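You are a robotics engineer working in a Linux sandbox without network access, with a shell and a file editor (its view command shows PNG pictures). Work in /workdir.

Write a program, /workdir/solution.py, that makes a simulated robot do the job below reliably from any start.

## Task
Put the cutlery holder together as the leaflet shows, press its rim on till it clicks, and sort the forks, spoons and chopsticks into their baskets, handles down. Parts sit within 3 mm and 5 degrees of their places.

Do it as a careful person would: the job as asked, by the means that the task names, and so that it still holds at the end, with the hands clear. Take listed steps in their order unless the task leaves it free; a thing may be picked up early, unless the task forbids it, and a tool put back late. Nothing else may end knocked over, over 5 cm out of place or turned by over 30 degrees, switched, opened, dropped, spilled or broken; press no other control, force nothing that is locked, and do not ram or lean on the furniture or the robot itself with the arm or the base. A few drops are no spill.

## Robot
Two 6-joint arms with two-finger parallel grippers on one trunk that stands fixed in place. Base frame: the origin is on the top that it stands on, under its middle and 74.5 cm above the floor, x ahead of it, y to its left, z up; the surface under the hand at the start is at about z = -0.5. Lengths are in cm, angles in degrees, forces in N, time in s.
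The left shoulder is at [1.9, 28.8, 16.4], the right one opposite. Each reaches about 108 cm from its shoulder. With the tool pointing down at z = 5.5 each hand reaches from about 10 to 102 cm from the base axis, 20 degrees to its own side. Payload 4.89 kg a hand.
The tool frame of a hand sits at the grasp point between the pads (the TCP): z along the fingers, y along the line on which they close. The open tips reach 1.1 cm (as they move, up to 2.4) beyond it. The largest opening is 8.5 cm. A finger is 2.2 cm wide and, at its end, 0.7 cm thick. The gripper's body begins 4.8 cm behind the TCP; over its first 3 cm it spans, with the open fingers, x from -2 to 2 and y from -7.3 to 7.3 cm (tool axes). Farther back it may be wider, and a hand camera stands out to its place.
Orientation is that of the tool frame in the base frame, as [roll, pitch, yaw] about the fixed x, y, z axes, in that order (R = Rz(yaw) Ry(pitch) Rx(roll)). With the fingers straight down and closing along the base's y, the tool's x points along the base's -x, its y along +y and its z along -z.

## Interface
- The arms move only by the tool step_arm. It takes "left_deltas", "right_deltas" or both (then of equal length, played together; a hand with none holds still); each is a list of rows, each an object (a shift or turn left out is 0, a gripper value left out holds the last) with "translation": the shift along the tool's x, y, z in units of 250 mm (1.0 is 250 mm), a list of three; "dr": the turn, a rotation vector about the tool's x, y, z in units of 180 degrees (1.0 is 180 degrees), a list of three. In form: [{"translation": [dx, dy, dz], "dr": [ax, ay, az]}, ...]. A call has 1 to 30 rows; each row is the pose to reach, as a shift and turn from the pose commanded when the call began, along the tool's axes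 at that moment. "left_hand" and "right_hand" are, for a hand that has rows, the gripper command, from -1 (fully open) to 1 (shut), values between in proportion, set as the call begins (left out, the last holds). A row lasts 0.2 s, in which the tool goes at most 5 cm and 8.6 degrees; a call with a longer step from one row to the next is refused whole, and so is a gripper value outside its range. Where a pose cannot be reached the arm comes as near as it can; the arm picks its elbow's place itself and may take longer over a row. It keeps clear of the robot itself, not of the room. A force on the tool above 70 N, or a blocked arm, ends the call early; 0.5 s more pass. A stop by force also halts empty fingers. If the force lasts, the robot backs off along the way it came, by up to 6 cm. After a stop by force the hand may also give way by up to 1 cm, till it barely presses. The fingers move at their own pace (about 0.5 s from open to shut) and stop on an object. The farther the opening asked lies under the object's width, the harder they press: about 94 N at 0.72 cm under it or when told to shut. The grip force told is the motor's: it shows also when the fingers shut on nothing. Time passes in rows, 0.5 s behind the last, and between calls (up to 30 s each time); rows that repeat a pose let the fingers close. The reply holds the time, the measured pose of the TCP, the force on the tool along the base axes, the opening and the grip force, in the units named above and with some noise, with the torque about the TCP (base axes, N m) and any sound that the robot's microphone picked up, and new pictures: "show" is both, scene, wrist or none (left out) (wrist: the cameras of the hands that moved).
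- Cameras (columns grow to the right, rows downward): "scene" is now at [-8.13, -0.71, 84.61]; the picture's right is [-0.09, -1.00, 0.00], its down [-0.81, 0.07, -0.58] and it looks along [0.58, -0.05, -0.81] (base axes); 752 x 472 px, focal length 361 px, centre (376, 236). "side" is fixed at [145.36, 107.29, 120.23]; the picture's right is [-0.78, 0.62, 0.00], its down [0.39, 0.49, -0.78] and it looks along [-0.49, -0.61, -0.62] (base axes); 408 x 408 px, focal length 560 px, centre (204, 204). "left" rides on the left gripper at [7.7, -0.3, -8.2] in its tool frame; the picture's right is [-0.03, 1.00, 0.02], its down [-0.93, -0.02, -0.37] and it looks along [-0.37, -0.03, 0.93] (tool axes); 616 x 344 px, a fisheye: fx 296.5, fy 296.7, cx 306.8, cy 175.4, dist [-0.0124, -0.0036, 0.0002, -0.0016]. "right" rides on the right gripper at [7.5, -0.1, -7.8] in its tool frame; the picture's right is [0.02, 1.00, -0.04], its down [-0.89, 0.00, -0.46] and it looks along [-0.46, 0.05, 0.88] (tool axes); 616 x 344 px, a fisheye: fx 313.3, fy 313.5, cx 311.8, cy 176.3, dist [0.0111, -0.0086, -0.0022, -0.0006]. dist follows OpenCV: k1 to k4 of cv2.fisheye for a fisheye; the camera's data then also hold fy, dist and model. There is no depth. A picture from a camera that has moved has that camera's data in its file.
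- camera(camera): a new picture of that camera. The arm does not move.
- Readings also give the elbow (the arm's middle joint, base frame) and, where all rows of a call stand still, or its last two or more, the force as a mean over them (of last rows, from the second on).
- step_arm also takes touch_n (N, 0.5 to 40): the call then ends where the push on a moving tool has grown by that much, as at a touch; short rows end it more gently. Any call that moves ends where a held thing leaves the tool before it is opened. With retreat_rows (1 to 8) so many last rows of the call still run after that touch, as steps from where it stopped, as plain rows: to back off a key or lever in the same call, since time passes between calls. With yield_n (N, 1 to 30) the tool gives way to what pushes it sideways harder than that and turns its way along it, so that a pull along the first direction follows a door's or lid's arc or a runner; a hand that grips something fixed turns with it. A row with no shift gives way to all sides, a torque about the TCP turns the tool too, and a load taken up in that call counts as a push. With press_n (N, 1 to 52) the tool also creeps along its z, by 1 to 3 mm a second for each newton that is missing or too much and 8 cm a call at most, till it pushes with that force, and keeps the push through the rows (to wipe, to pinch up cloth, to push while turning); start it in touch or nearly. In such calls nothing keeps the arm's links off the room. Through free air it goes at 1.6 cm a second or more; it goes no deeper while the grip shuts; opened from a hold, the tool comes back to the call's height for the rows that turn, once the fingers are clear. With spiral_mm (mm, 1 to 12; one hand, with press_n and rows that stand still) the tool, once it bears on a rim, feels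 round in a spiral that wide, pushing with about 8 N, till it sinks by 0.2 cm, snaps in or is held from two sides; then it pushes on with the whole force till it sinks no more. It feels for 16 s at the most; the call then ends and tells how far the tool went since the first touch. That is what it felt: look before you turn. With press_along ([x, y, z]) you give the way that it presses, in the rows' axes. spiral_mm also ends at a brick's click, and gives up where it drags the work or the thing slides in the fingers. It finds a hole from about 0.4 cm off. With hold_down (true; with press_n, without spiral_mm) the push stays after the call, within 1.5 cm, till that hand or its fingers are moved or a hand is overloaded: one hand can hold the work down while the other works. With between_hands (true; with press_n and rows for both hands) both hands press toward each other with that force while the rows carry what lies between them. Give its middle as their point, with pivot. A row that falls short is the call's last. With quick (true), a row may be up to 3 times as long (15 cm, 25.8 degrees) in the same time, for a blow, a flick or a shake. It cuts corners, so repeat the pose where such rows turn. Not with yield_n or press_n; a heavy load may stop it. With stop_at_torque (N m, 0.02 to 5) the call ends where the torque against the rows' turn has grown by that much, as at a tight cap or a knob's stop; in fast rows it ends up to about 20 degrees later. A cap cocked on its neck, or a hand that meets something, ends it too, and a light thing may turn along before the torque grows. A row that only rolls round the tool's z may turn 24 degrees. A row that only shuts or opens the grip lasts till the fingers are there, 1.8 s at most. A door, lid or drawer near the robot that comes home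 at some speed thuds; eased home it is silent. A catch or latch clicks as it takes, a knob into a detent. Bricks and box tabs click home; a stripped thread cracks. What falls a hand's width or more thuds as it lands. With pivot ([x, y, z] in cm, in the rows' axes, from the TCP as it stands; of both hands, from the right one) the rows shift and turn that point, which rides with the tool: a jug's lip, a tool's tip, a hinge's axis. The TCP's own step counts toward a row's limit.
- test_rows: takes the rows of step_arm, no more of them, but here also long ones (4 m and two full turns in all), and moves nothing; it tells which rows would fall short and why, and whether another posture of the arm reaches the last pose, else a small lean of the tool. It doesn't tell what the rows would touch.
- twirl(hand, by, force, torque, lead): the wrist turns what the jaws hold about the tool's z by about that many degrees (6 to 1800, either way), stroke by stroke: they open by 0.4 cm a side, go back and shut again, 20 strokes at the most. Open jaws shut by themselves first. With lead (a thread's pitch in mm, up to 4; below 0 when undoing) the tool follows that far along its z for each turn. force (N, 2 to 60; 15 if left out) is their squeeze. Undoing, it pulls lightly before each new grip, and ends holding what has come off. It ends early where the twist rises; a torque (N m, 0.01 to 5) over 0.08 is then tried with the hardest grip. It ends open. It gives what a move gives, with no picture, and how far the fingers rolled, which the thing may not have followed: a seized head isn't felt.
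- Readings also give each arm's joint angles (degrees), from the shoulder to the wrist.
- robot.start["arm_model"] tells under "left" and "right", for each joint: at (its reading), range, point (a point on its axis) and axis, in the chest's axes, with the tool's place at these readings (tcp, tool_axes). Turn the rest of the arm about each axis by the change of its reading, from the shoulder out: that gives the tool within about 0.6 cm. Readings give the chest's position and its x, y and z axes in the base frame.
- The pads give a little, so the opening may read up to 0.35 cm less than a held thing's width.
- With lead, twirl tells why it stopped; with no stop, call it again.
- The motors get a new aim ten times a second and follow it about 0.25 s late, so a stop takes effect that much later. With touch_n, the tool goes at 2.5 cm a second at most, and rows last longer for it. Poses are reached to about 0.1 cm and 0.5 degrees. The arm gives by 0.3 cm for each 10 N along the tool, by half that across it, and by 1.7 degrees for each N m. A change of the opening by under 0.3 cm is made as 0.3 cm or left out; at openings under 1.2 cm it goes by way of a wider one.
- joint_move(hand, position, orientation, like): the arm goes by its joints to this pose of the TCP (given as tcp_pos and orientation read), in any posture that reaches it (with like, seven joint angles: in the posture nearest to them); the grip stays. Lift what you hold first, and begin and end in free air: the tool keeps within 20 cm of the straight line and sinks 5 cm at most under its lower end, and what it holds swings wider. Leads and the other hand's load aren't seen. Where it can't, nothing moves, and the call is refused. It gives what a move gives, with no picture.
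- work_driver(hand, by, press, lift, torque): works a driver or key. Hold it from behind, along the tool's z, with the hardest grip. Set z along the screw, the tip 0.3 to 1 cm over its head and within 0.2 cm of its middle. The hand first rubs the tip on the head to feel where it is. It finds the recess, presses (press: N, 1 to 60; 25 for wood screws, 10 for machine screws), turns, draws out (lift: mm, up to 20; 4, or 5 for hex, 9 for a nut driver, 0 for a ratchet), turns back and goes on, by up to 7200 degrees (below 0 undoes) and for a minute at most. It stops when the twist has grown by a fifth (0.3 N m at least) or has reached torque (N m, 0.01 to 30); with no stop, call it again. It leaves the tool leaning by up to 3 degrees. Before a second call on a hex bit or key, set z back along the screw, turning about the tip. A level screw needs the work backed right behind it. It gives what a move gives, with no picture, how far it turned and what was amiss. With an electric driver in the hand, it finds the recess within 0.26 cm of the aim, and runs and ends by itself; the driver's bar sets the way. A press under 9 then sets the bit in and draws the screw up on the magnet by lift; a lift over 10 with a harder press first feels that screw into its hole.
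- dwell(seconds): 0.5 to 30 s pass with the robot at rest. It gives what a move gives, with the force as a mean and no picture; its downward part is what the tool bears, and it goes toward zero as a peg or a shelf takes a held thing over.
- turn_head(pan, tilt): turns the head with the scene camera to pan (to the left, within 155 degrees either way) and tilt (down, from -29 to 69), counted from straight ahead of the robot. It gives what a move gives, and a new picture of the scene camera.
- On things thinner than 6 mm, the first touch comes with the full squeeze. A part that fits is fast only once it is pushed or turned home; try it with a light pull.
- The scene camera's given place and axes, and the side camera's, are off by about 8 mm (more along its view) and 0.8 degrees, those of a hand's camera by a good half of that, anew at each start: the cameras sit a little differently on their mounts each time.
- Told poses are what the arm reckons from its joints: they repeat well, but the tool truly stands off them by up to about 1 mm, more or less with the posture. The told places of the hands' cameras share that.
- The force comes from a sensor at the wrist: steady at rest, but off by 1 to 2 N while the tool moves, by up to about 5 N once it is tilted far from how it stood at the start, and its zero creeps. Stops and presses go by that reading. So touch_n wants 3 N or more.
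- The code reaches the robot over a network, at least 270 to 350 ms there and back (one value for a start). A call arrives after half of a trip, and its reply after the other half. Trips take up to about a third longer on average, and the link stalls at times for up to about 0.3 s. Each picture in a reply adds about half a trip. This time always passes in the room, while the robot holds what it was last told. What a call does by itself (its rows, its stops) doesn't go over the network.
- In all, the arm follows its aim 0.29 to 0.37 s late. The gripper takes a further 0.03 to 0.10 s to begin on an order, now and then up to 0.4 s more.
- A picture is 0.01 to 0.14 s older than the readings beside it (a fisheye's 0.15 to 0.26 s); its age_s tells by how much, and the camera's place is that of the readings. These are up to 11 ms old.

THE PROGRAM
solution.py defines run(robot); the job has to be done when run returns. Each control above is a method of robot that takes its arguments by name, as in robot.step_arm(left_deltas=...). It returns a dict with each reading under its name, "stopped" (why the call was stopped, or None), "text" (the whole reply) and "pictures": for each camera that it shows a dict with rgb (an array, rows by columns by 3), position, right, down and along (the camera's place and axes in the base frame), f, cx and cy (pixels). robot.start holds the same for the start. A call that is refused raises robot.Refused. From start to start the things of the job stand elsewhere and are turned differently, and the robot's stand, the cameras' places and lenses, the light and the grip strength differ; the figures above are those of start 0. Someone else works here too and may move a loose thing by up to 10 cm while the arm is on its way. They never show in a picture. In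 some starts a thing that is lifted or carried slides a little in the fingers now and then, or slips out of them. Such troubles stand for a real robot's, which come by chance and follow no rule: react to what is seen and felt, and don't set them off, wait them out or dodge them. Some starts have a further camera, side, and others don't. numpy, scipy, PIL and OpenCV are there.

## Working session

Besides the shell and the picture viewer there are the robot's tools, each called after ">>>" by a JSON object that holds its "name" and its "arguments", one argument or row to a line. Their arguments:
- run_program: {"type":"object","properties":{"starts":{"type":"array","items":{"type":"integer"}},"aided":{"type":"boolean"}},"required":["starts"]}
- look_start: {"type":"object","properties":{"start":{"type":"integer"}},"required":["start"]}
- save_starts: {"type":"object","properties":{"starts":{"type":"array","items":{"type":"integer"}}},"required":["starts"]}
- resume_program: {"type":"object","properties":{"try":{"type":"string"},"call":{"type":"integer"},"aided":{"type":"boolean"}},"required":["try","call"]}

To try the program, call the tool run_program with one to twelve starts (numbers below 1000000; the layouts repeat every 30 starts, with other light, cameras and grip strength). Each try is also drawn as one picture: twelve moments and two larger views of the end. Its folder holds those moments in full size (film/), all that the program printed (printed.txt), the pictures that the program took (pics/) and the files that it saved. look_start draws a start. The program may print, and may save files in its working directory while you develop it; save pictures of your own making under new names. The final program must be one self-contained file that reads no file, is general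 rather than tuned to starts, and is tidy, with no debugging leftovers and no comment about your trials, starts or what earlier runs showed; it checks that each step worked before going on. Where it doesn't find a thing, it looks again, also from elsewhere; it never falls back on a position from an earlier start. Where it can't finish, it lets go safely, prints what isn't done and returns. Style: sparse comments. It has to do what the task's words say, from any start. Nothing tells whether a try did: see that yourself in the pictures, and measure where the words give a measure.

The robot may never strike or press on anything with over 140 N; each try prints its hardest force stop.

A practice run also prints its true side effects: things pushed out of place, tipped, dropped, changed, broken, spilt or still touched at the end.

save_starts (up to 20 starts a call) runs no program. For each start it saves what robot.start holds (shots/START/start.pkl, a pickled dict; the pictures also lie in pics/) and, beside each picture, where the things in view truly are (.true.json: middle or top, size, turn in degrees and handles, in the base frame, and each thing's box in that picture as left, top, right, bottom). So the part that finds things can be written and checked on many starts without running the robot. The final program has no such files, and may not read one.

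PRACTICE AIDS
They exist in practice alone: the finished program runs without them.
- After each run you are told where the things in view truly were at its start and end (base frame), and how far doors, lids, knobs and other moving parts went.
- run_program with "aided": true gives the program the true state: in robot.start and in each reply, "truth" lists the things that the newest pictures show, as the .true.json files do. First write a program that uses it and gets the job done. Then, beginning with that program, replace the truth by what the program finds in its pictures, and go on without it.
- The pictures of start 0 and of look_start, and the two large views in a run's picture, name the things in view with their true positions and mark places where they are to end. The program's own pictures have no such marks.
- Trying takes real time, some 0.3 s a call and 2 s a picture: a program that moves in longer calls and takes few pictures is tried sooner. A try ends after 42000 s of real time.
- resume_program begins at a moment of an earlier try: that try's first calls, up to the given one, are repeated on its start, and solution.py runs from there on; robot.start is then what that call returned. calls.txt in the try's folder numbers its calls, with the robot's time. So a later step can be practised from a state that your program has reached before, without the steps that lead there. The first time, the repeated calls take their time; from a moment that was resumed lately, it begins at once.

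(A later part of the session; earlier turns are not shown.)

View /workdir/runs/033_start199/film.png

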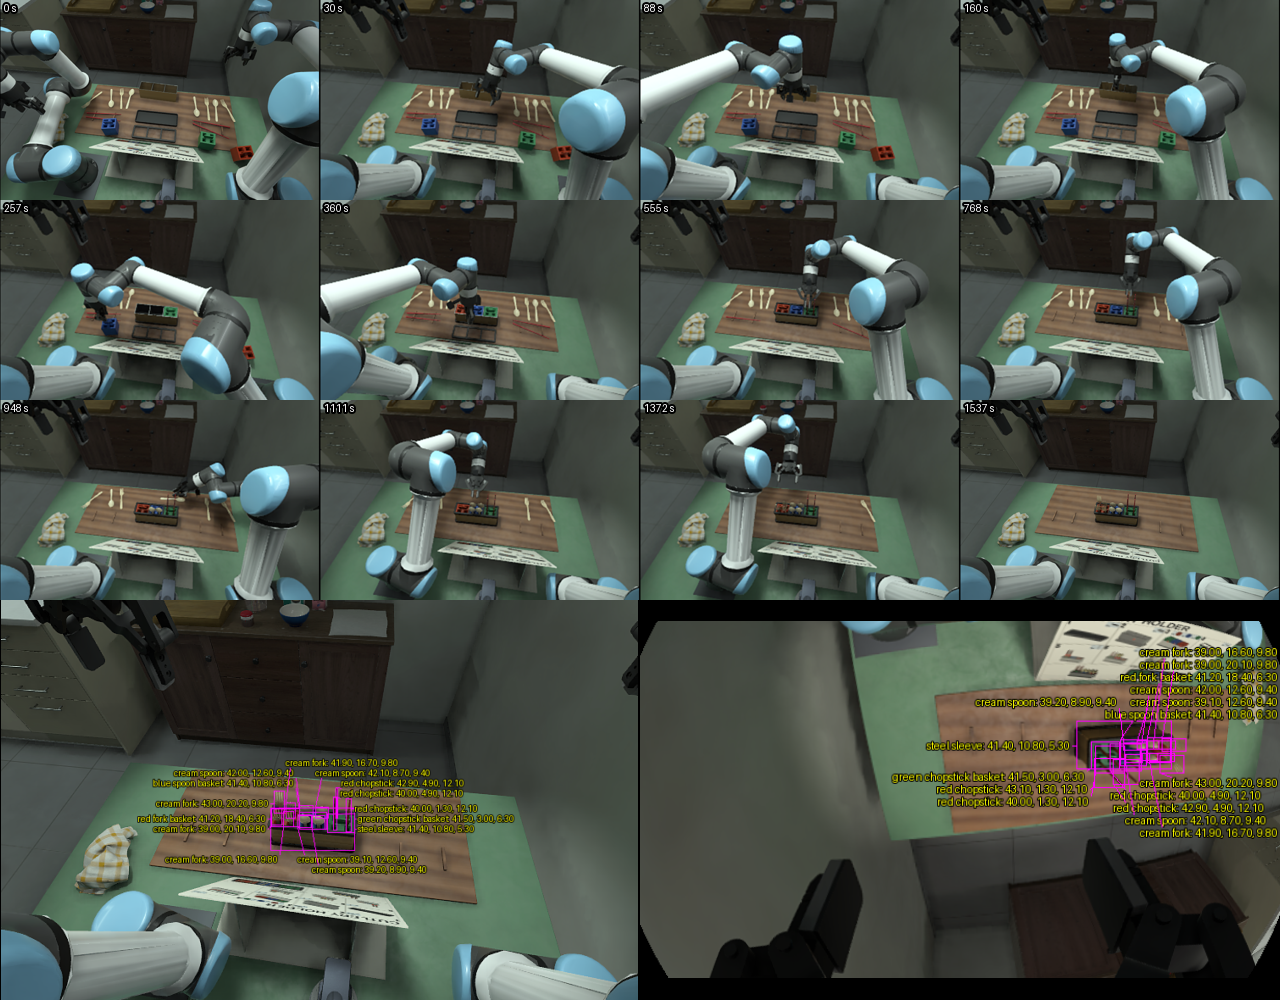

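```bash
cd /workdir && sed -n 1,420p src/60_job.py
```

```text
# ---------------------------------------------------------------- handling

class Plan:
    """Which arm takes which thing how, and the way (a row of its poses) that it then goes."""

    def __init__(self, cost=np.inf, thing=None, arm=None, grasp=None, way=None):
        self.cost, self.thing, self.arm, self.grasp, self.way = cost, thing, arm, grasp, way

    def __lt__(self, other):
        return self.cost < other.cost

    def __bool__(self):
        return bool(np.isfinite(self.cost))


def way_down(pose, height=7):
    return np.array([shift(z=height) @ pose, pose])


class Handling:
    """Taking things up and setting them down."""

    def __init__(self, cell):
        self.cell, self.last_grasp = cell, None

    def costs(self, thing, ways, grasps):
        """For each arm, grasp and way how awkward it is; infinite where it can't be done."""
        costs = np.zeros((2, len(grasps), len(ways))) + [[grasp.cost] for grasp in grasps]
        for i, arm in enumerate(self.cell.arms):
            for opening in {grasp.opening for grasp in grasps}:
                chosen = [j for j, grasp in enumerate(grasps) if grasp.opening == opening]
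                poses = np.array([way @ grasps[j].pose for j in chosen for way in ways])
                room = arm.room(poses, opening, [thing, "mat"])
                angles = np.nan_to_num(arm.linkage.angles(poses[:, -1]))
                strain = (((angles - [0, 10, 110, 0, 0, 0]) / [60, 45, 70, 90, 70, 170]) ** 2).sum(1)
                costs[i, chosen] += np.where(room > 0, strain + 3 * (0.8 - room).clip(0), np.inf).reshape(len(chosen), -1)
        return costs

    def grip_frame(self, thing):
        """The thing's pose, raised as far as needed to keep the finger tips off what it lies on."""
        ground = self.cell.level
        if apply(thing.pose, thing.shape.points())[:, 2].min() < ground - 0.6 * MAT:
            ground -= MAT
        return shift(z=max(0, ground - thing.place[2])) @ thing.pose

    def choose(self, thing, grasps, ways, way_costs):
        total = self.costs(thing, [way_down(self.grip_frame(thing))], grasps) + way_costs
        lifted = shift(z=4.5) @ thing.pose
        for arm, costs in zip(self.cell.arms, total):
            room = arm.elbow_room([box.at(lifted) for box in thing.shape.boxes], lifted @ [grasp.pose for grasp in grasps])
            costs += 10 * (4.2 - room[:, None]).clip(0, 3)
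        i, j, k = np.unravel_index(total.argmin(), total.shape)
        return Plan(total.min(), thing, self.cell.arms[i], grasps[j], ways[k])

    def plans(self, kind, ways, dislike):
        """The best direct plan; failing that, the best plan to lay a thing where it can be taken better."""
        things = self.cell.loose(kind)
        if not things:
            raise Trouble(f"no {kind.name} was found")
        final, placing = [grasp for grasp in GRASPS[kind] if grasp.final], {}
        for shape, thing in {thing.shape: thing for thing in things}.items():
            placing[shape] = self.costs(thing, ways @ shape.upright(), [grasp.holding(0.8) for grasp in final]) + dislike
        turning = [[gap(thing.pose, way[-1] @ thing.shape.upright())[1] / 90 for way in ways] for thing in things]
        direct = min(self.choose(thing, final, ways, placing[thing.shape] + turns) for thing, turns in zip(things, turning))
        if direct:
            return direct, Plan()
        detour = min(self.detour(thing, final, placing[thing.shape].min(2, keepdims=True)) for thing in things)
        if not detour and tilt_of(things[0].pose) > 45:
            righting = [grasp for grasp in GRASPS[kind] if tilt_of(grasp.pose) > 120]
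            detour = self.detour(things[0], righting, 10, shift(*-things[0].middle) @ things[0].pose)
        return direct, detour

    def detour(self, thing, next_grasps, next_costs, attitude=np.eye(4)):
        spots, grasps = self.free_spots(thing, attitude), GRASPS[thing.kind]
        taking = self.costs(thing, [way_down(self.grip_frame(thing))], grasps).min((0, 2))
        grasps = [grasp for grasp, cost in zip(grasps, taking) if np.isfinite(cost)]
        if not spots or not grasps:
            return Plan()
        onward = (self.costs(thing, spots, next_grasps) + next_costs).min((0, 1))
        best = np.argsort(onward)[:max(12, 1000 // len(grasps))]
        spots = [spots[k] for k in best]
        return self.choose(thing, grasps, spots, self.costs(thing, spots, [grasp.holding(1.5) for grasp in grasps]) + onward[best])

    def free_spots(self, thing, attitude=np.eye(4)):
        tray, points, others = self.cell.tray.pose, apply(attitude, thing.shape.points(2)), self.cell.all_but(thing)
        spots = [flat(x, y, -points[:, 2].min(), yaw) for x in (12, 15, -9.5) for y in (0, -8, 8) for yaw in range(0, 360, 30)]
        return [way_down(tray @ spot @ attitude) for spot in spots
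                if others.distances(apply(tray @ spot, points)).min() > 2 and abs(apply(spot, points)[:, 0] - 3).max() < 16]

    def fetch(self, kind, ways, dislike=0.0):
        """Takes up a thing of this kind so that it can go one of these ways."""
        for _ in range(7):
            direct, detour = self.plans(kind, ways, dislike)
            plan = direct or detour
            if plan.cost >= LAST_RESORT and self.make_room(lambda: min(self.plans(kind, ways, dislike))):
                continue
            if not plan:
                break
            if self.take(plan):
                if direct:
                    return direct.arm, direct.way
                self.set_down(detour.arm, [detour.way[-1] @ detour.grasp.shut_pose])
        raise Trouble(f"the {kind.name} is out of reach")

    def inspect(self, arm, thing, tool):
        """A close picture, from where the other things hide this one least."""
        arm.grip(WIDEST)
        target, points = apply(thing.pose, (0, 0, thing.shape.boxes[0].high[2])), apply(thing.pose, thing.shape.points())
        across, others = yaw_of(tool @ turn(z=90)), self.cell.all_but(thing)
        offsets = sorted(cone(25, 22, (across, across + 180)), key=lambda offset: np.linalg.norm(target + offset - arm.linkage.base))
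        offsets += [offset for slant in (10, 30, 45, 60) for far in (30, 22) for offset in cone(far, slant, range(180, -180, -45))]
        offsets.sort(key=lambda offset: round(3 * others.hide(target + offset, points).mean()))
        view = arm.look(target, offsets, near=tool)
        if view is None:
            raise Trouble(f"the {arm.name} camera cannot get a close look")
        return view

    def confirm(self, thing, views):
        """Fits the thing to close views. False if it lies well off where it was seen, on its other face, or is of another kind."""
        expected, shape, kind = thing.pose, thing.shape, thing.kind
        thing.pose, score = thing.on_either_face(lambda face: kind.refit(face, views, expected))
        if score < 0.5 or 0 < agreement(thing.shape, views[-1:], thing.pose) < 0.4:
            self.cell.things.remove(thing)
            raise Trouble(f"the {thing.name} is not where it was")
        twin = LOOKALIKES.get(kind)
        if twin and twin.refit(twin.shape, views, thing.pose)[1] > score + 0.05:
            thing.name, thing.shape, thing.kind = twin.name, twin.shape, twin
        return thing.shape is shape and displacement(shape, expected, thing.pose) < 2

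    def take(self, plan):
        """False if a close look shows that the thing lies otherwise than the plan has it."""
        arm, thing, grasp, self.last_grasp = plan.arm, plan.thing, plan.grasp, plan.grasp
        views = [self.inspect(arm, thing, thing.pose @ grasp.pose)]
        if not self.confirm(thing, views):
            return False
        arm.grip(grasp.opening)
        arm.travel(shift(z=5.5) @ self.grip_frame(thing) @ grasp.pose)
        if not self.confirm(thing, views + [arm.picture()]):
            return False
        tool = self.grip_frame(thing) @ grasp.pose
        arm.glide((shift(*3.4 * thing.pose[:3, 2]) if tilt_of(thing.pose) < 45 else shift(z=4.5)) @ tool)
        touched = arm.feel(tool, 5, 0.4) and (gap(arm.pose, tool)[0] < 0.4 or arm.feel(tool, 5, 0.2))
        if not touched and thing.kind in PIECES:
            if apply(thing.pose, thing.shape.point(grasp.point[0]))[2] < self.grip_frame(thing)[2, 3] + 0.6:
                arm.feel(shift(z=-0.4) @ tool, 3, 0.1)
        if gap(arm.pose, tool)[0] < 0.7:
            error = inv(arm.pose) @ thing.pose @ grasp.pose
            arm.hold, arm.source = twist([error[0, 3], 0, error[2, 3], 0, rotvec(error)[1], 0]) @ inv(grasp.shut_pose), arm.pose
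            if max(grasp.width - 0.45, 0.26) < arm.grip(0) < grasp.width + 0.45:
                arm.load, arm.held_width = thing, arm.width
                arm.lift()
                return True
        arm.grip(grasp.opening)
        arm.rise(7)
        raise Trouble(f"the fingers missed the {thing.name}")

    def set_down(self, arm, tools, height=4):
        """Lowers the load from this height to the first of these poses of the tool that can be reached."""
        for tool in tools:
            above = shift(z=height) @ tool
            if arm.room([line(above, shift(z=1) @ tool)], arm.width, ["mat"])[0] > -0.2:
                if sum(gap(arm.pose, above)) < 2 or arm.reach(above):
                    arm.feel(tool, 4, 0.25)
                    return self.let_go(arm)
        raise Trouble(f"there is no place to set the {arm.load.name} down")

    def let_go(self, arm):
        thing = arm.load
        thing.pose, arm.load = arm.pose @ arm.hold, None
        arm.grip(min(arm.width + 1.5, WIDEST))
        arm.rise(6)

    def view_piece(self, arm):
        """A piece in the hand shows well only from the side, to the other hand's camera."""
        watcher, middle = arm.other, (arm.pose @ arm.hold)[:3, 3]
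        watcher.grip(WIDEST)
        views = [watcher.look(middle, [offset for far, slant in ((22, 65), (25, 50), (32, 60), (34, 40))
                                       for offset in cone(far, slant, arm.linkage.inward * np.array(bearings))])
                 for bearings in ((125, 140, 110), (85, 70, 55))]
        if not watcher.park() or not any(views):
            raise Trouble(f"the {arm.load.name} in the hand cannot be seen")
        return [view for view in views if view]

    def check_load(self, arm, views, least):
        """Sees how the load now sits between the fingers; a shift under `least` is put down to the cameras."""
        thing, pose = arm.load, arm.pose @ arm.hold
        slack = (1, 0.1, 0.5, 1, 8, 0.5) if abs(arm.hold[1, 1]) > 0.7 else (0.1, 1, 1, 5, 0.3, 0.3)

        def fit(face):
            fits = [refine(face.on_any_ground(), views, pose, slack, reaches) for reaches in ((4, 3, 2), (9, 6, 3, 2), (16, 10, 6, 3, 2))]
            if best_fit(fits)[1] < 0.7 or displacement(face, pose, best_fit(fits)[0]) > 0.25:
                slides = [twist([x, 0, z + 1, 0, pitch, 0]) @ shift(z=-1) for x in (-0.7, 0, 0.7) for z in (-0.7, 0, 0.7) for pitch in range(-24, 25, 8)]
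                fits += [refine(face.on_any_ground(), views, arm.pose @ slide @ arm.hold, slack) for slide in slides]
            return best_fit(fits, 0.06)

        seen, score = thing.on_either_face(fit)
        moved = displacement(thing.shape, pose, seen)
        note('load', thing.name, ps(inv(pose) @ seen), '%.2f' % score, len(views), thing.kind.faces.index(thing.shape))
        if score < (0.33 if moved < 0.5 else 0.42) or thing.kind not in PIECES and gap(pose, seen)[1] > 4:
            raise Trouble(f"the {thing.name} is not in the hand as it was")
        if moved > least:
            arm.hold = inv(arm.pose) @ seen

    def make_room(self, replan):
        """Slides the leaflet's stand aside, to where it hinders the arms least. False if it is best left alone."""
        cell, options = self.cell, []
        start = cell.leaflet.pose
        for distance in (0, 6, -6, 11, -11, 16, -16, 21, -21):
            goal = shift(*distance * cell.tray.pose[:3, 1]) @ start
            if not distance or abs(goal[1, 3]) < 13 and self.leaflet_stops(goal):
                cell.set_leaflet(goal)
                rest = [self.choose(thing, GRASPS[thing.kind], [None], 0).cost for thing in cell.loose(*KINDS)]
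                options.append(Plan(replan().cost + np.minimum(rest, 10).sum() + 2 * bool(distance) + abs(distance) / 8, way=goal))
                cell.set_leaflet(start)
        if min(options) is options[0]:
            return False
        self.move_leaflet(min(options).way)
        return True

    def plan_slide(self, start, goal):
        cell, leaflet = self.cell, self.cell.leaflet
        actual, costs = leaflet.pose, 0
        way = [blend(start, goal, share) for share in np.linspace(0, 1, 5)]
        foot = Boxes([LEAFLET_FOOT.at(pose) for pose in way])
        if any(foot.distances(apply(thing.pose, thing.shape.points(2))).min() < 0.3 for thing in cell.loose(*KINDS)):
            return Plan()
        cell.set_leaflet(start, way)
        for leaflet.pose in way:
            costs = costs + self.costs(None, [leaflet.pose @ SHEET @ way_down(np.eye(4), 6)], LEAFLET_GRASPS)
        cell.set_leaflet(actual)
        i, j, _ = np.unravel_index(costs.argmin(), costs.shape)
        return Plan(costs.min(), leaflet, cell.arms[i], LEAFLET_GRASPS[j], way)

    def leaflet_stops(self, goal):
        """Where the hand lets go of the leaflet on its way: at the goal only, if one grip will do."""
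        for count in (2, 3, 4):
            stops = [blend(self.cell.leaflet.pose, goal, share) for share in np.linspace(0, 1, count)]
            if all(map(self.plan_slide, stops, stops[1:])):
                return stops[1:]
        return []

    def move_leaflet(self, goal):
        for stop in self.leaflet_stops(goal) or [goal]:
            self.slide_leaflet(stop)

    def slide_leaflet(self, goal):
        plan = self.plan_slide(self.cell.leaflet.pose, goal)
        if not plan:
            raise Trouble("the leaflet cannot be moved")
        arm, leaflet, grasp = plan.arm, plan.thing, plan.grasp
        tool = leaflet.pose @ SHEET @ grasp.pose
        away = shift(*6 * (leaflet.pose @ SHEET)[:3, 2])
        self.cell.set_leaflet(leaflet.pose, plan.way)
        grasp.cost += 3
        arm.grip(grasp.opening)
        arm.travel(away @ tool)
        try:
            if not arm.feel(tool, 4):
                arm.grip(0)
                arm.rise(0.4)
                note('lifted', arm.reading('contact_force'), arm.reading('moment'))
                arm.feel(shift(z=0.4) @ goal @ SHEET @ grasp.pose, 15)
                arm.feel(shift(z=-0.4) @ arm.pose, 15)
                self.cell.set_leaflet(shift(*(arm.pose - tool)[:2, 3]) @ leaflet.pose)
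                grasp.cost -= 3
        finally:
            arm.grip(grasp.opening)
            arm.glide(away @ arm.pose)
        note('leaflet', ps(leaflet.pose))
        arm.grip(WIDEST)
        self.cell.set_leaflet(self.cell.measure_leaflet(arm))
        note('leaflet', ps(leaflet.pose))


# ---------------------------------------------------------------- the job

Step = namedtuple("Step", "name action check")


class Job(Handling):
    def __init__(self, cell):
        super().__init__(cell)
        self.troubles, self.leaflet_home = 0, None

    def attempt(self, action, check, tries=8):
        """Repeats an action till the check finds it done."""
        reason = None
        for _ in range(tries):
            try:
                if reason:
                    self.tidy_up()
                    if check():
                        return
                    self.cell.look_again(130 * self.troubles)
                    self.troubles += 1
                action()
                if check():
                    return
                reason = Trouble("it did not end in its place")
            except Trouble as trouble:
                reason = trouble
            if self.last_grasp:
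                self.last_grasp.cost += 1.5
                self.last_grasp = None
            note('RETRY', reason)
        raise reason

    def tidy_up(self):
        for arm in self.cell.arms:
            if arm.load:
                overhang = 12 if arm.load.kind in PIECES else 0  # a piece may have slid or swung down
                arm.go(shift(z=overhang) @ arm.pose)
                self.set_down(arm, [arm.source] + [way[-1] @ inv(arm.hold) for way in self.free_spots(arm.load)], 4 + 1.7 * overhang)
            if arm.pose[2, 3] < self.cell.level + 16:
                arm.go(shift(z=self.cell.level + 17 - arm.pose[2, 3]) @ arm.pose)

    def nearest_arm(self, place):
        return min(self.cell.arms, key=lambda arm: np.linalg.norm(arm.pose[:3, 3] - place))

    def place_part(self, kind, seat, height):
        target = self.cell.tray.pose @ seat
        arm, (high, low) = self.fetch(kind, [way_down(target @ flat(0, 0, height, yaw), 2.5) for yaw in (0, 180)])

        def standoff():
            return (arm.pose @ arm.hold)[2, 3] - target[2, 3]

        def lower():
            touched = arm.feel(shift(z=-standoff() - 0.5) @ arm.pose, 6, 0.35)
            note('seat', ps(inv(target) @ arm.pose @ arm.hold), arm.reading('contact_force'))
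            return touched and -0.4 < standoff() < 0.25

        arm.travel(high @ inv(arm.hold))
        for _ in range(3):
            self.check_load(arm, [arm.picture()], 0.5 if kind is SLEEVE else 0.25)
            arm.glide(low @ inv(arm.hold), 1)
            arm.step([low @ inv(arm.hold)] * 2)
            if lower() or lower() or arm.press(12, spiral_mm=3) and lower():
                arm.load.shape = kind.shape.on_any_ground()
                return self.let_go(arm)
            arm.rise(height + 2.5 - standoff(), 1)
        raise Trouble(f"the {kind.name} does not go into its place")

    def view_holder(self, arm, seat):
        top = apply(self.cell.tray.pose, (0, seat[1, 3] / 2, HOLDER_HEIGHT))
        arm.grip(WIDEST)
        views = [arm.look(top, cone(22, 20, bearings) + cone(28, 20, bearings) + cone(32, 35, bearings))
                 for bearings in ((150, -150, 90), (-60, 60, -90))]
        return [view for view in views if view]

    def check_holder(self, free_arm, views):
        """Slanting views serve only to tell that the holder has stayed put; in doubt it is viewed from above."""
        cell, expected = self.cell, self.cell.tray.pose
        pose, score = cell.fit_holder(views, cell.stage)
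        note('glance', ps(inv(expected) @ pose), '%.2f' % score)
        if score < 0.6 or displacement(TRAY.shape, expected, pose) > 0.7:
            shows = cell.track_holder(self.view_holder(free_arm, SEATS[1]), least=0.3) or score > 0.4
            if not free_arm.park() or not shows or displacement(TRAY.shape, expected, cell.tray.pose) > 1.5:
                raise Trouble("the holder is not where it was")

    def part_is_home(self, kind, seat):
        cell, views = self.cell, self.view_holder(self.nearest_arm((self.cell.tray.pose @ seat)[:3, 3]), seat)
        if kind is RIM:
            cell.track_holder(views, BASKET_ROW, least=0.3)
            if gap(cell.fit_holder(views, STAGES[RIM])[0], cell.tray.pose)[0] > 0.33:
                return False
        if not cell.track_holder(views, STAGES[kind]) or not kind.sits_at(views, cell.tray.pose @ seat):
            return False
        cell.settle(kind, cell.tray.pose @ seat)
        return True

    def press_rim(self):
        """Presses on each cross bar, harder and harder till the rim has clicked."""
        arm = self.nearest_arm(self.cell.tray.place)
        arm.grip(0)
        for y in (-PITCH / 2, PITCH / 2):
            tools = [self.cell.tray.pose @ pointing((0, y, HOLDER_HEIGHT + tip_reach(0)), yaw) for yaw in (0, 90, 180, 270)]
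            tool = tools[(arm.effort(tools) + 999 * (arm.room([[shift(z=3) @ tool] for tool in tools], 0) < 0)).argmin()]
            arm.travel(shift(z=3) @ tool)
            if not arm.feel(shift(z=-0.6) @ tool, 4, 0.25) or gap(arm.pose, tool)[0] > 0.45:
                arm.rise(4)
                raise Trouble("the rim was not felt where it was seen")
            note('rim', ps(inv(tool) @ arm.pose), arm.reading('contact_force'))
            for force in (25, 35, 45, 52):
                arm.press(force, 10)
                if self.rim_has_clicked():
                    break
            note('rim', force, ps(inv(tool) @ arm.pose), arm.reading('contact_force'))
            arm.rise(3)

    def rim_has_clicked(self):
        return "snap" in self.cell.sounds or "click" in self.cell.sounds

    def way_in(self, slot, swing, lean):
        """An upright piece's poses: beside the holder, over the slot, at its mouth, and inside."""
        return np.array([self.cell.tray.pose @ slot @ shift(x, 0, BASKET_HEIGHT + z) @ turn(x=-tilt) @ turn(z=swing)
                         for x, z, tilt in ((8.5, 3.2, lean), (0, 3.2, lean), (0, -0.5, lean), (0, -5.2, 0))])

    def place_piece(self, kind, seat, slot):
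        cell, swings = self.cell, np.array([0, 4, 10, 20, 30, -10, -20])
        lean = 7 if slot[1] > 0 and kind is not CHOPSTICK else 0
        arm, way = self.fetch(kind, [self.way_in(seat @ shift(*slot), swing, lean) for swing in swings], abs(swings) / 4)
        beside, over, mouth, inside = inv(cell.tray.pose) @ way

        def tool(stage):
            return cell.tray.pose @ stage @ arm.load.shape.upright() @ inv(arm.hold)

        arm.travel(tool(beside))
        for least in (0.25, 0.0):
            views = self.view_piece(arm)
            self.check_load(arm, views, least)
            arm.glide(tool(beside))
            self.check_holder(arm.other, [*views, arm.picture()])
            arm.glide(tool(over))
            if not arm.feel(tool(mouth), 4, 0.25):
                arm.feel(tool(inside), 4, 0.25)
            note('in', (arm.pose - tool(inside))[:3, 3], arm.reading('contact_force'), arm.width)
            if gap(arm.pose, tool(inside))[0] < 1.5:
                return self.leave_in_slot(arm)
```

```bash
cd /workdir && sed -n 420,700p src/60_job.py; cat build.sh
```

```text
                return self.leave_in_slot(arm)
            arm.glide(tool(over), 1)
            arm.glide(tool(beside))
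        raise Trouble(f"the {kind.name} does not go into its slot")

    def leave_in_slot(self, arm):
        """Lets go and draws back level, just over the basket's tab, so that a head resting on the fingers slides off."""
        self.cell.things.remove(arm.load)
        arm.load = None
        arm.grip(arm.width + 0.8)
        fingers, back = arm.outfit()[arm.outfit()[:, 2] > -2], unit(-arm.pose[:2, 2])
        over_tab = (apply(arm.pose, fingers[:, :3])[:, 2] - fingers[:, 3]).min() - (self.cell.level + TRAY_FLOOR + TAB_HEIGHT)
        if over_tab < 0.7:
            arm.rise(0.8 - over_tab, 0.5)
        arm.glide(shift(*4.5 * back) @ arm.pose, 0.5)
        arm.glide(shift(*2.5 * back, 7) @ arm.pose)

    def piece_is_home(self, kind, basket, seat, slot):
        cell = self.cell
        cell.settle(kind, cell.tray.pose @ seat @ shift(*slot))
        for swing in (0, 30, -30):
            mouth = apply(cell.tray.pose @ seat, (*slot, BASKET_HEIGHT))
            arm = self.nearest_arm(mouth)
            arm.grip(WIDEST)
            view = arm.look(mouth, [offset for far in (27, 32) for slant in (20, 12, 4)
                                    for offset in cone(far, slant, [yaw_of(cell.tray.pose) + swing])])
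            if view and cell.track_holder([view], least=0.3):
                if basket.is_filled(view, cell.tray.pose @ seat, slot):
                    note('stands', kind.name, ps(cell.tray.pose), apply(seat, (*slot, 0))[:2])
                    return True
                cell.forget(kind, cell.tray.pose @ seat @ shift(*slot))
                return False
        raise Trouble("the holder is not where it was")

    def assembly_steps(self):
        parts = [(basket, seat, SLEEVE_HEIGHT + 0.5) for basket, seat in zip(BASKETS, SEATS)]
        steps = [Step(f"fitting the {kind.name}", partial(self.place_part, kind, seat, height), partial(self.part_is_home, kind, seat))
                 for kind, seat, height in [(SLEEVE, SEATS[1], 1.5), *parts, (RIM, RIM_SEAT, 3.1)]]
        return steps + [Step("pressing the rim on", self.press_rim, self.rim_has_clicked)]

    def sorting_steps(self, kind, basket, seat):
        return [Step(f"sorting {kind.name} {number}", partial(self.place_piece, kind, seat, slot),
                     partial(self.piece_is_home, kind, basket, seat, slot)) for number, slot in enumerate(SLOTS, 1)]

    def begin(self, tries=3):
        try:
            self.cell.get_bearings()
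            self.leaflet_home = self.cell.leaflet.pose
        except Trouble:
            note('RETRY', _tb.format_exc().splitlines()[-1])
            if tries == 1:
                raise
            self.begin(tries - 1)

    def work_off(self, steps):
        """Does the steps in their order and strikes them off the list. False if one had to be given up."""
        try:
            while steps:
                self.attempt(steps[0].action, steps[0].check)
                steps.pop(0)
        except Trouble as trouble:
            print(f"Gave up {steps[0].name}: {trouble}.")
            self.empty_hands()
        return not steps

    def empty_hands(self):
        try:
            self.tidy_up()
        except Trouble:
            for arm in self.cell.arms:
                if arm.load:
                    arm.feel(shift(z=self.cell.level - arm.pose[2, 3]) @ arm.pose, 4)
                    self.let_go(arm)

    def leaflet_is_home(self):
        return self.leaflet_home is None or gap(self.cell.leaflet.pose, self.leaflet_home)[0] < 2

    def put_leaflet_back(self):
        if not self.leaflet_is_home():
            self.attempt(partial(self.move_leaflet, self.leaflet_home), self.leaflet_is_home)

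    def finish(self):
        for chore in (self.empty_hands, self.put_leaflet_back, *(arm.park for arm in self.cell.arms)):
            try:
                chore()
            except Trouble as trouble:
                print(f"Not tidied up: {trouble}.")

    def do(self):
        assembly, sorting = self.assembly_steps(), list(map(self.sorting_steps, PIECES, BASKETS, SEATS))
        try:
            self.begin()
            if self.work_off(assembly):
                for steps in 2 * sorting:  # a piece may come free once the others are gone
                    self.work_off(steps)
        except Exception as error:
            note(_tb.format_exc())
            print(f"Stopped: {error}.")
        if self.cell.tray:
            self.finish()
        left = ", ".join(step.name for steps in (assembly, *sorting) for step in steps)
        print(f"Not done: {left}." if left else "The holder is assembled and the cutlery is sorted.")


def run(robot):
    Job(Cell(robot)).do()
#!/bin/bash
# build.sh final | dev [extra.py]
cd /workdir
cat src/*.py > solution.py
if [ "$1" != final ]; then
  [ -n "$2" ] && cat "$2" >> solution.py
  sed -e '/^TRACE$/{r dev/trace.py' -e 'd}' dev/rec.py >> solution.py
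else
  sed -i '/^ *note(/d' solution.py
fi
python -c "import ast;ast.parse(open('/workdir/solution.py').read())" && wc -l solution.py
```

```bash
cd /workdir && cat src/50_cell.py src/55_grasps.py
```

```text
# ---------------------------------------------------------------- the work place

def cone(distance, slant, bearings):
    return [turn(z=bearing)[:3, :3] @ turn(y=slant)[:3, 2] * distance for bearing in bearings]


class Cell:
    """The robot, and what it knows about the things round it."""

    def __init__(self, robot):
        self.robot, self.readings = robot, dict(robot.start)
        self.random = np.random.default_rng(0)
        self.arms = [Arm(self, "left"), Arm(self, "right")]
        self.things, self.unknown, self.sounds = [], [], ""
        self.tray, self.leaflet, self.stage = None, None, TRAY

    def call(self, control, **arguments):
        try:
            reply = getattr(self.robot, control)(**arguments)
        except self.robot.Refused as refusal:
            raise Trouble(f"{control} was refused: {refusal}")
        self.readings.update(reply)
        self.sounds += str(reply.get("heard", ""))
        return reply

    @property
    def level(self):
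        return self.tray.pose[2, 3]

    def obstacles(self, ignore=()):
        post, behind = Box((-12, -3.5, 0), (-4, 3.5, 95)), Box((-150, -150, -50), (-32, 150, 150))
        wall = Box((-150, -150, -50), (150, -70, 150), self.tray.pose)
        top = Box((-150, -150, -50), (150, 150, -MAT if "mat" in ignore else 0), self.tray.pose)
        away = [*ignore, *(arm.load for arm in self.arms)]
        boxes = [box.at(thing.pose) for thing in self.things if thing not in away for box in thing.shape.boxes]
        return [post, behind, wall, top, *self.unknown, *boxes]

    def all_but(self, thing):
        return Boxes([box.at(other.pose) for other in self.things if other is not thing for box in other.shape.boxes])

    def set_leaflet(self, pose, way=()):
        """The arms keep clear of the leaflet, and of the way that it is to go."""
        self.leaflet.pose = pose
        for arm in self.arms:
            arm.size_up(self.obstacles() + [box.at(stop) for stop in way for box in LEAFLET.boxes])

    def forget(self, kind, pose):
        self.things = [thing for thing in self.things if thing.kind is not kind or gap(thing.pose, pose)[0] > 2.5]

    def settle(self, kind, pose):
        """Notes that a thing of this kind is in its place on the holder."""
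        self.forget(kind, pose)
        self.things.append(Thing(kind.name, kind.seated_shape, pose, kind, placed=True))
        self.stage = STAGES.get(kind, self.stage)

    @property
    def screens(self):
        return [] if self.stage is TRAY else [Box((-3.3, -11.7, 0), (3.3, 11.7, SLEEVE_HEIGHT), self.tray.pose)]

    def fit_holder(self, views, stage, seek=False):
        pieces = [(thing.shape, thing.pose) for thing in self.things if thing.placed and thing.kind in PIECES]
        pieces += [(arm.load.shape, arm.pose @ arm.hold) for arm in self.arms if arm.load]
        views = [view.behind([box.at(pose) for shape, pose in pieces for box in shape.boxes]) for view in views]
        fits = [stage.refit(stage.shape, views, self.tray.pose)]
        if seek and fits[0][1] < 0.6:
            guesses = stage.stencil.guesses(views, self.tray.place, (12, 12), 6)
            fits += [stage.refit(stage.shape, views, guess) for guess, _ in guesses]
        return best_fit(fits, 0.1)

    def track_holder(self, views, stage=None, least=0.0):
        """Follows the holder as it looks at this stage, or else seeks it as it is known. False if it does not show."""
        pose, score = self.fit_holder(views, stage or self.stage, seek=stage is None)
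        moved = displacement(TRAY.shape, self.tray.pose, pose)
        note('holder', ps(inv(self.tray.pose) @ pose), '%.2f' % score)
        if score < (0.48 if moved < 0.4 else (stage or self.stage).convincing):
            return False
        if moved > least:
            motion = pose @ inv(self.tray.pose)
            for thing in self.things:
                if thing.placed:
                    thing.pose = motion @ thing.pose
        return True

    def get_bearings(self):
        """Finds the tray and the leaflet, and sets the hand cameras right."""
        for arm in self.arms:
            arm.unfold()
        self.overview()
        self.unknown = [Box((-16, -65, 0), (30, 65, 11.5), self.tray.pose),
                        Box((-2, -SHEET_HALF - 3, 0), (2, SHEET_HALF + 3, SHEET_HEIGHT), self.leaflet.pose @ SHEET)]
        first = max(self.arms, key=lambda arm: arm.linkage.inward * self.leaflet.pose[1, 3])
        self.set_leaflet(self.leaflet.pose)
        self.calibrate(first, touch=True)
        pose = self.measure_leaflet(first)
        self.unknown.pop()
        self.set_leaflet(pose)
        views = self.survey(first)
        self.calibrate(first.other, touch=False)
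        self.take_stock(views + self.survey(first.other))
        self.unknown.pop()
        if any(len(self.loose(kind)) < kind.count for kind in KINDS):
            self.look_again(-130)

    def survey(self, arm, turn_by=0):
        side, views = -arm.linkage.inward, []
        arm.grip(WIDEST)
        for x, y, height in ((4, 6, 42), (9, 31, 34), (-7, 36, 40)):
            offsets = cone(height, 20, [turn_by * side]) if turn_by else []
            offsets += cone(height, 10, [180]) + cone(height, 25, [-90 * side, 180]) + cone(height + 5, 40, [-90 * side, -135 * side])
            views.append(arm.look(apply(self.tray.pose, (x, side * y, 0)), offsets))
        return [view for view in views if view]

    def look_again(self, turn_by):
        self.unknown.append(Box((-16, -65, 0), (30, 65, 11.5), self.tray.pose))
        try:
            views = [view for arm in self.arms for view in self.survey(arm, turn_by)]
        finally:
            self.unknown.pop()
        self.track_holder(nearest_views(views, TRAY.shape, shift(z=10) @ self.tray.pose, 2), least=0.5)
        self.take_stock(views, least=0.46)

    def wanted(self, kind):
        return kind.count - sum(thing.kind is kind and thing.placed for thing in self.things)

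    def loose(self, *kinds):
        return [thing for thing in self.things if thing.kind in kinds and not thing.placed]

    def take_stock(self, views, least=1.0):
        """Lists the loose things anew. Where a kind is lacking, known things stay on the list, and then doubtful finds count too."""
        known = self.loose(*KINDS)
        self.things = [thing for thing in self.things if thing not in known]
        found = [find for kind in KINDS if self.wanted(kind) for find in kind.find(views, self.tray.place, (32, 62))]
        found = sorted((find for find in found if (Boxes(self.screens).distances(find[0].middle) > 0).all()), key=lambda find: -find[1])
        sure = [thing for thing, score in found if score > thing.kind.convincing]
        for thing in sure + known + [thing for thing, score in found if score > least]:
            rivals = self.loose(thing.kind, LOOKALIKES.get(thing.kind, thing.kind))
            taken = any((abs(apply(inv(rival.pose), thing.place)[:2]) < (12, 0.6)).all() for rival in rivals)
            if not taken and len(self.loose(thing.kind)) < self.wanted(thing.kind):
                self.things.append(thing)

    def overview(self):
        for arm in self.arms if self.tray else ():
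            arm.park()
        view = View(self.call("camera", camera="scene")["pictures"]["scene"])
        for pan in (0, 15, -15, None):
            guess, score = best_fit(TRAY.stencil.guesses([view], np.array([50, 0, 0.3]), (22, 32), 1))
            if score > 0.25:
                tray = refine(TRAY.shape, [view], guess, reaches=(4, 3, 2))[0]
                leaflet, score = best_fit(refine(LEAFLET_FROM_ABOVE, [view], tray @ shift(-16.5, y, -MAT), (5, 5, 1, 0, 0, 10), (10, 6, 4, 3))
                                          for y in range(-15, 16, 3))
                if score > 0.2:
                    leaflet[2, 3] = tray[2, 3] - MAT
                    self.tray, self.leaflet = Thing("tray", TRAY.shape, tray, TRAY, placed=True), Thing("leaflet", LEAFLET, leaflet)
                    self.things = [self.tray, self.leaflet]
                    return
            if pan is not None:
                view = View(self.call("turn_head", pan=pan, tilt=58)["pictures"]["scene"])
        raise Trouble("the tray and the leaflet were not found")

    def calibrate(self, arm, touch):
        """Finds how the camera sits on the hand, from pictures of the tray taken all round."""
        side, yaw = -arm.linkage.inward, yaw_of(self.tray.pose)
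        views = []
        for x, y, z, swing, tilt in ((-4, 0, 25, 0, 0), (-2, 5, 22, 70, 0), (-1, -3, 16, 110, -20), (-3, 0, 16, 155, 0),
                                     (2, 3, 17, 150, 30), (0, 6, 16, 90, 30), (-1, 0, 15, 20, 25), (-2, 0, 15, 0, 0)):
            pose = pointing(apply(self.tray.pose, (x, side * y, z)), yaw - side * swing, tilt)
            if arm.reach(pose):
                views.append(arm.picture())
        if len(views) < 4:
            raise Trouble(f"the {arm.name} camera cannot get round the tray")
        if touch:
            self.tray.pose = best_fit(TRAY.stencil.guesses(views[:1], self.tray.pose[:3, 3], (6, 6), 1) + [(self.tray.pose, 0.1)])[0]
            self.fit_mount(arm, views, 0.5)
            self.tray.pose[2, 3] = self.touch_tray(arm) - TRAY_FLOOR
        if self.fit_mount(arm, views, 0.0) < 0.5:
            raise Trouble(f"the {arm.name} camera's pictures of the tray do not agree")

    def fit_mount(self, arm, views, height_slack):
        start, x = self.tray.pose, np.zeros(10)
        slack = np.array([0.5, 0.5, 1.0, 0.6, 0.6, 0.6, 2, 2, height_slack, 5])

        def arrange(x):
            arm.mount, self.tray.pose = twist((x * slack)[:6]), start @ flat(*(x * slack)[6:])
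            for view in views:
                view.pose = view.told @ arm.mount

        def residuals(x):
            arrange(x)
            return np.concatenate([misses(view, self.tray.pose, f) * weights(f) for view, f in zip(views, found)] + [0.3 * x])

        for reach in (16, 12, 8, 4, 3, 2):
            arrange(x)
            found = [TRAY.shape.match(view, self.tray.pose, reach) for view in views]
            x = least_squares(residuals, x, loss="cauchy", f_scale=0.3 * reach).x
        arrange(x)
        return agreement(TRAY.shape, views, self.tray.pose)

    def touch_tray(self, arm):
        """The height of the tray's floor, by touch."""
        floor = pointing(apply(self.tray.pose, (0, 0, TRAY_FLOOR + tip_reach(0))), yaw_of(self.tray.pose))
        arm.travel(shift(z=13) @ floor)
        arm.grip(0)
        height = None
        if not arm.feel(shift(z=1.2) @ floor, 6) and arm.feel(shift(z=-1.2) @ floor, 4, 0.15):
            height = arm.pose[2, 3] - tip_reach(0)
        arm.glide(shift(z=13) @ floor, 3)
        arm.grip(WIDEST)
        if height is None:
            raise Trouble("the tray's floor is not where it was seen")
        return height

    def measure_leaflet(self, arm):
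        views, side = [], -arm.linkage.inward
        for bearings in ((0, 15, 30), (40, 25, -20), (-15, 55)):
            middle = apply(self.leaflet.pose @ SHEET, (0, 0, 14))
            view = arm.look(middle, cone(42, 42, side * np.array(bearings)), (-120, -90, -60, 60, 90, 120, 150, -150))
            views += [view] if view else []
            if len(views) > 1:
                start = flat(*self.leaflet.pose[:2, 3], self.level - MAT, yaw_of(self.leaflet.pose))
                pose, score = best_fit(refine(LEAFLET, views, start @ shift(x, y), reaches=(16, 10, 5, 3))
                                       for x in (-2, 0, 2) for y in (-6, -3, 0, 3, 6))
                if score > 0.3:
                    return pose
        raise Trouble("the leaflet's place is not clear")


# ---------------------------------------------------------------- grasps

LAST_RESORT = 50.0


class Grasp:
    """The tool's pose on a thing. One that is not `final` serves only to set the thing down elsewhere.

    Fingers that come down askew turn the thing square to them as they shut.
    """

    def __init__(self, point, yaw, tilt, width, opening, cost=0.0, final=True, skew=0):
        corner = np.copysign(1.1, tilt)
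        leaning = shift(corner * (abs(tilt) / 45 - 1)) @ pointing((0, 0, 0), 0, tilt) @ shift(-corner, 0, -tip_reach(width))
        self.pose, self.shut_pose = flat(*point, yaw + skew) @ leaning, flat(*point, yaw) @ leaning
        self.point, self.width, self.opening, self.cost, self.final = point, width, opening, cost + abs(skew) / 3, final

    def holding(self, play):
        """The same with the thing in the hand, opened by this much to let go."""
        grasp = copy.copy(self)
        grasp.pose, grasp.opening, grasp.cost = self.shut_pose, min(self.width + play, WIDEST), 0.0
        return grasp


def sleeve_grasps():
    return [Grasp((0, 0, SLEEVE_HEIGHT - 2.5), yaw, tilt, 6.8, WIDEST, abs(tilt) / 20)
            for yaw in (90, -90) for tilt in (0, 20, -20, 40, -40)]


def basket_grasps():
    """By the tab; or by the body, which also serves to lift one that lies on its side."""
    grasps = [Grasp((0, 0, BASKET_HEIGHT + 0.3), yaw, tilt, 0.4, 3.0, abs(tilt) / 20)
              for yaw in (90, -90) for tilt in (0, 20, -20, 35, -35, 50, -50, 62, -62)]
    for yaw, width in ((0, 7.2), (180, 7.2), (90, 6.0), (-90, 6.0)):
        for tilt in range(-126, 127, 18):
            grasps += [Grasp((0, 0, BASKET_HEIGHT - (2.6 if abs(tilt) <= 90 else 4.5)), yaw, tilt, width, min(width + 1.8, WIDEST),
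                             2 + abs(tilt) / 20, False, skew) for skew in ((0, 10, -10) if abs(tilt) > 50 else (0,))]
    return grasps


def rim_grasps():
    return [Grasp((x, y, 0.72), yaw, 0, 0.8, 3.0) for x in (-1.5, 1.5) for y in (-PITCH / 2, PITCH / 2) for yaw in (0, 180)]


def piece_grasps(rod, places, last_resorts):
    """The final ones point toward the handle's end, so that the hand leans down when the piece is upright."""
    grasps = []
    for cost, x in enumerate(places):
        for opening, extra in ((2.6, cost), (1.7, cost + 1.5)):
            for yaw, ahead in ((180, 1), (0, -1)):
                for tilt in (-55, -45, -35, -25, -12, 0, 12, 25, 35, 45):
                    final = tilt * ahead >= 25 and x - rod.spine[0, 0] > 8.5
                    grasps.append(Grasp((x, 0, 0.15), yaw, tilt, rod.width(x), opening, extra + abs(tilt) / 40, final))
    for x in last_resorts:
        point, width, away = (x, 0, 0.15), rod.width(x + np.linspace(-0.5, 0.5, 5)).max(), 180 * (x < 0)
        grasps += [Grasp(point, yaw, tilt, width, round(width + 0.7, 1), LAST_RESORT + abs(tilt) / 40, False)
                   for yaw in (0, 180) for tilt in (-55, -30, 0, 30)]
        if abs(x) > rod.spine[-1, 0] - 3:
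            grasps += [Grasp(point, away + yaw, tilt, width, round(width + 0.5 + abs(skew) / 40, 1), LAST_RESORT, False, skew)
                       for yaw, tilt in ((180, -58), (180, -45), (0, 45)) for skew in (15, -15, 27, -27, 38, -38)]
    return grasps


GRASPS = {SLEEVE: sleeve_grasps(), RIM: rim_grasps(), **{basket: basket_grasps() for basket in BASKETS},
          CHOPSTICK: piece_grasps(CHOPSTICK.shape, (0.9, -1.8, 3.5), (-9.3, -6.5, 0, 6.5, 9)),
          SPOON: piece_grasps(SPOON.shape, (0.9, -3.5), (-6.4, 0.6, 5.2)),
          FORK: piece_grasps(FORK.shape, (0.6, -3.5), (-6.7, 0.3, 4.8))}
LEAFLET_GRASPS = [Grasp((-0.1, y, SHEET_HEIGHT - 3), yaw, tilt, 0.2, 5.0, abs(y) / 4 + abs(tilt) / 30)
                  for y in (0, 3, -3, 6, -6, 9, -9) for yaw in (90, -90) for tilt in (0, 20, -20, 35, -35, 50, -50)]
```

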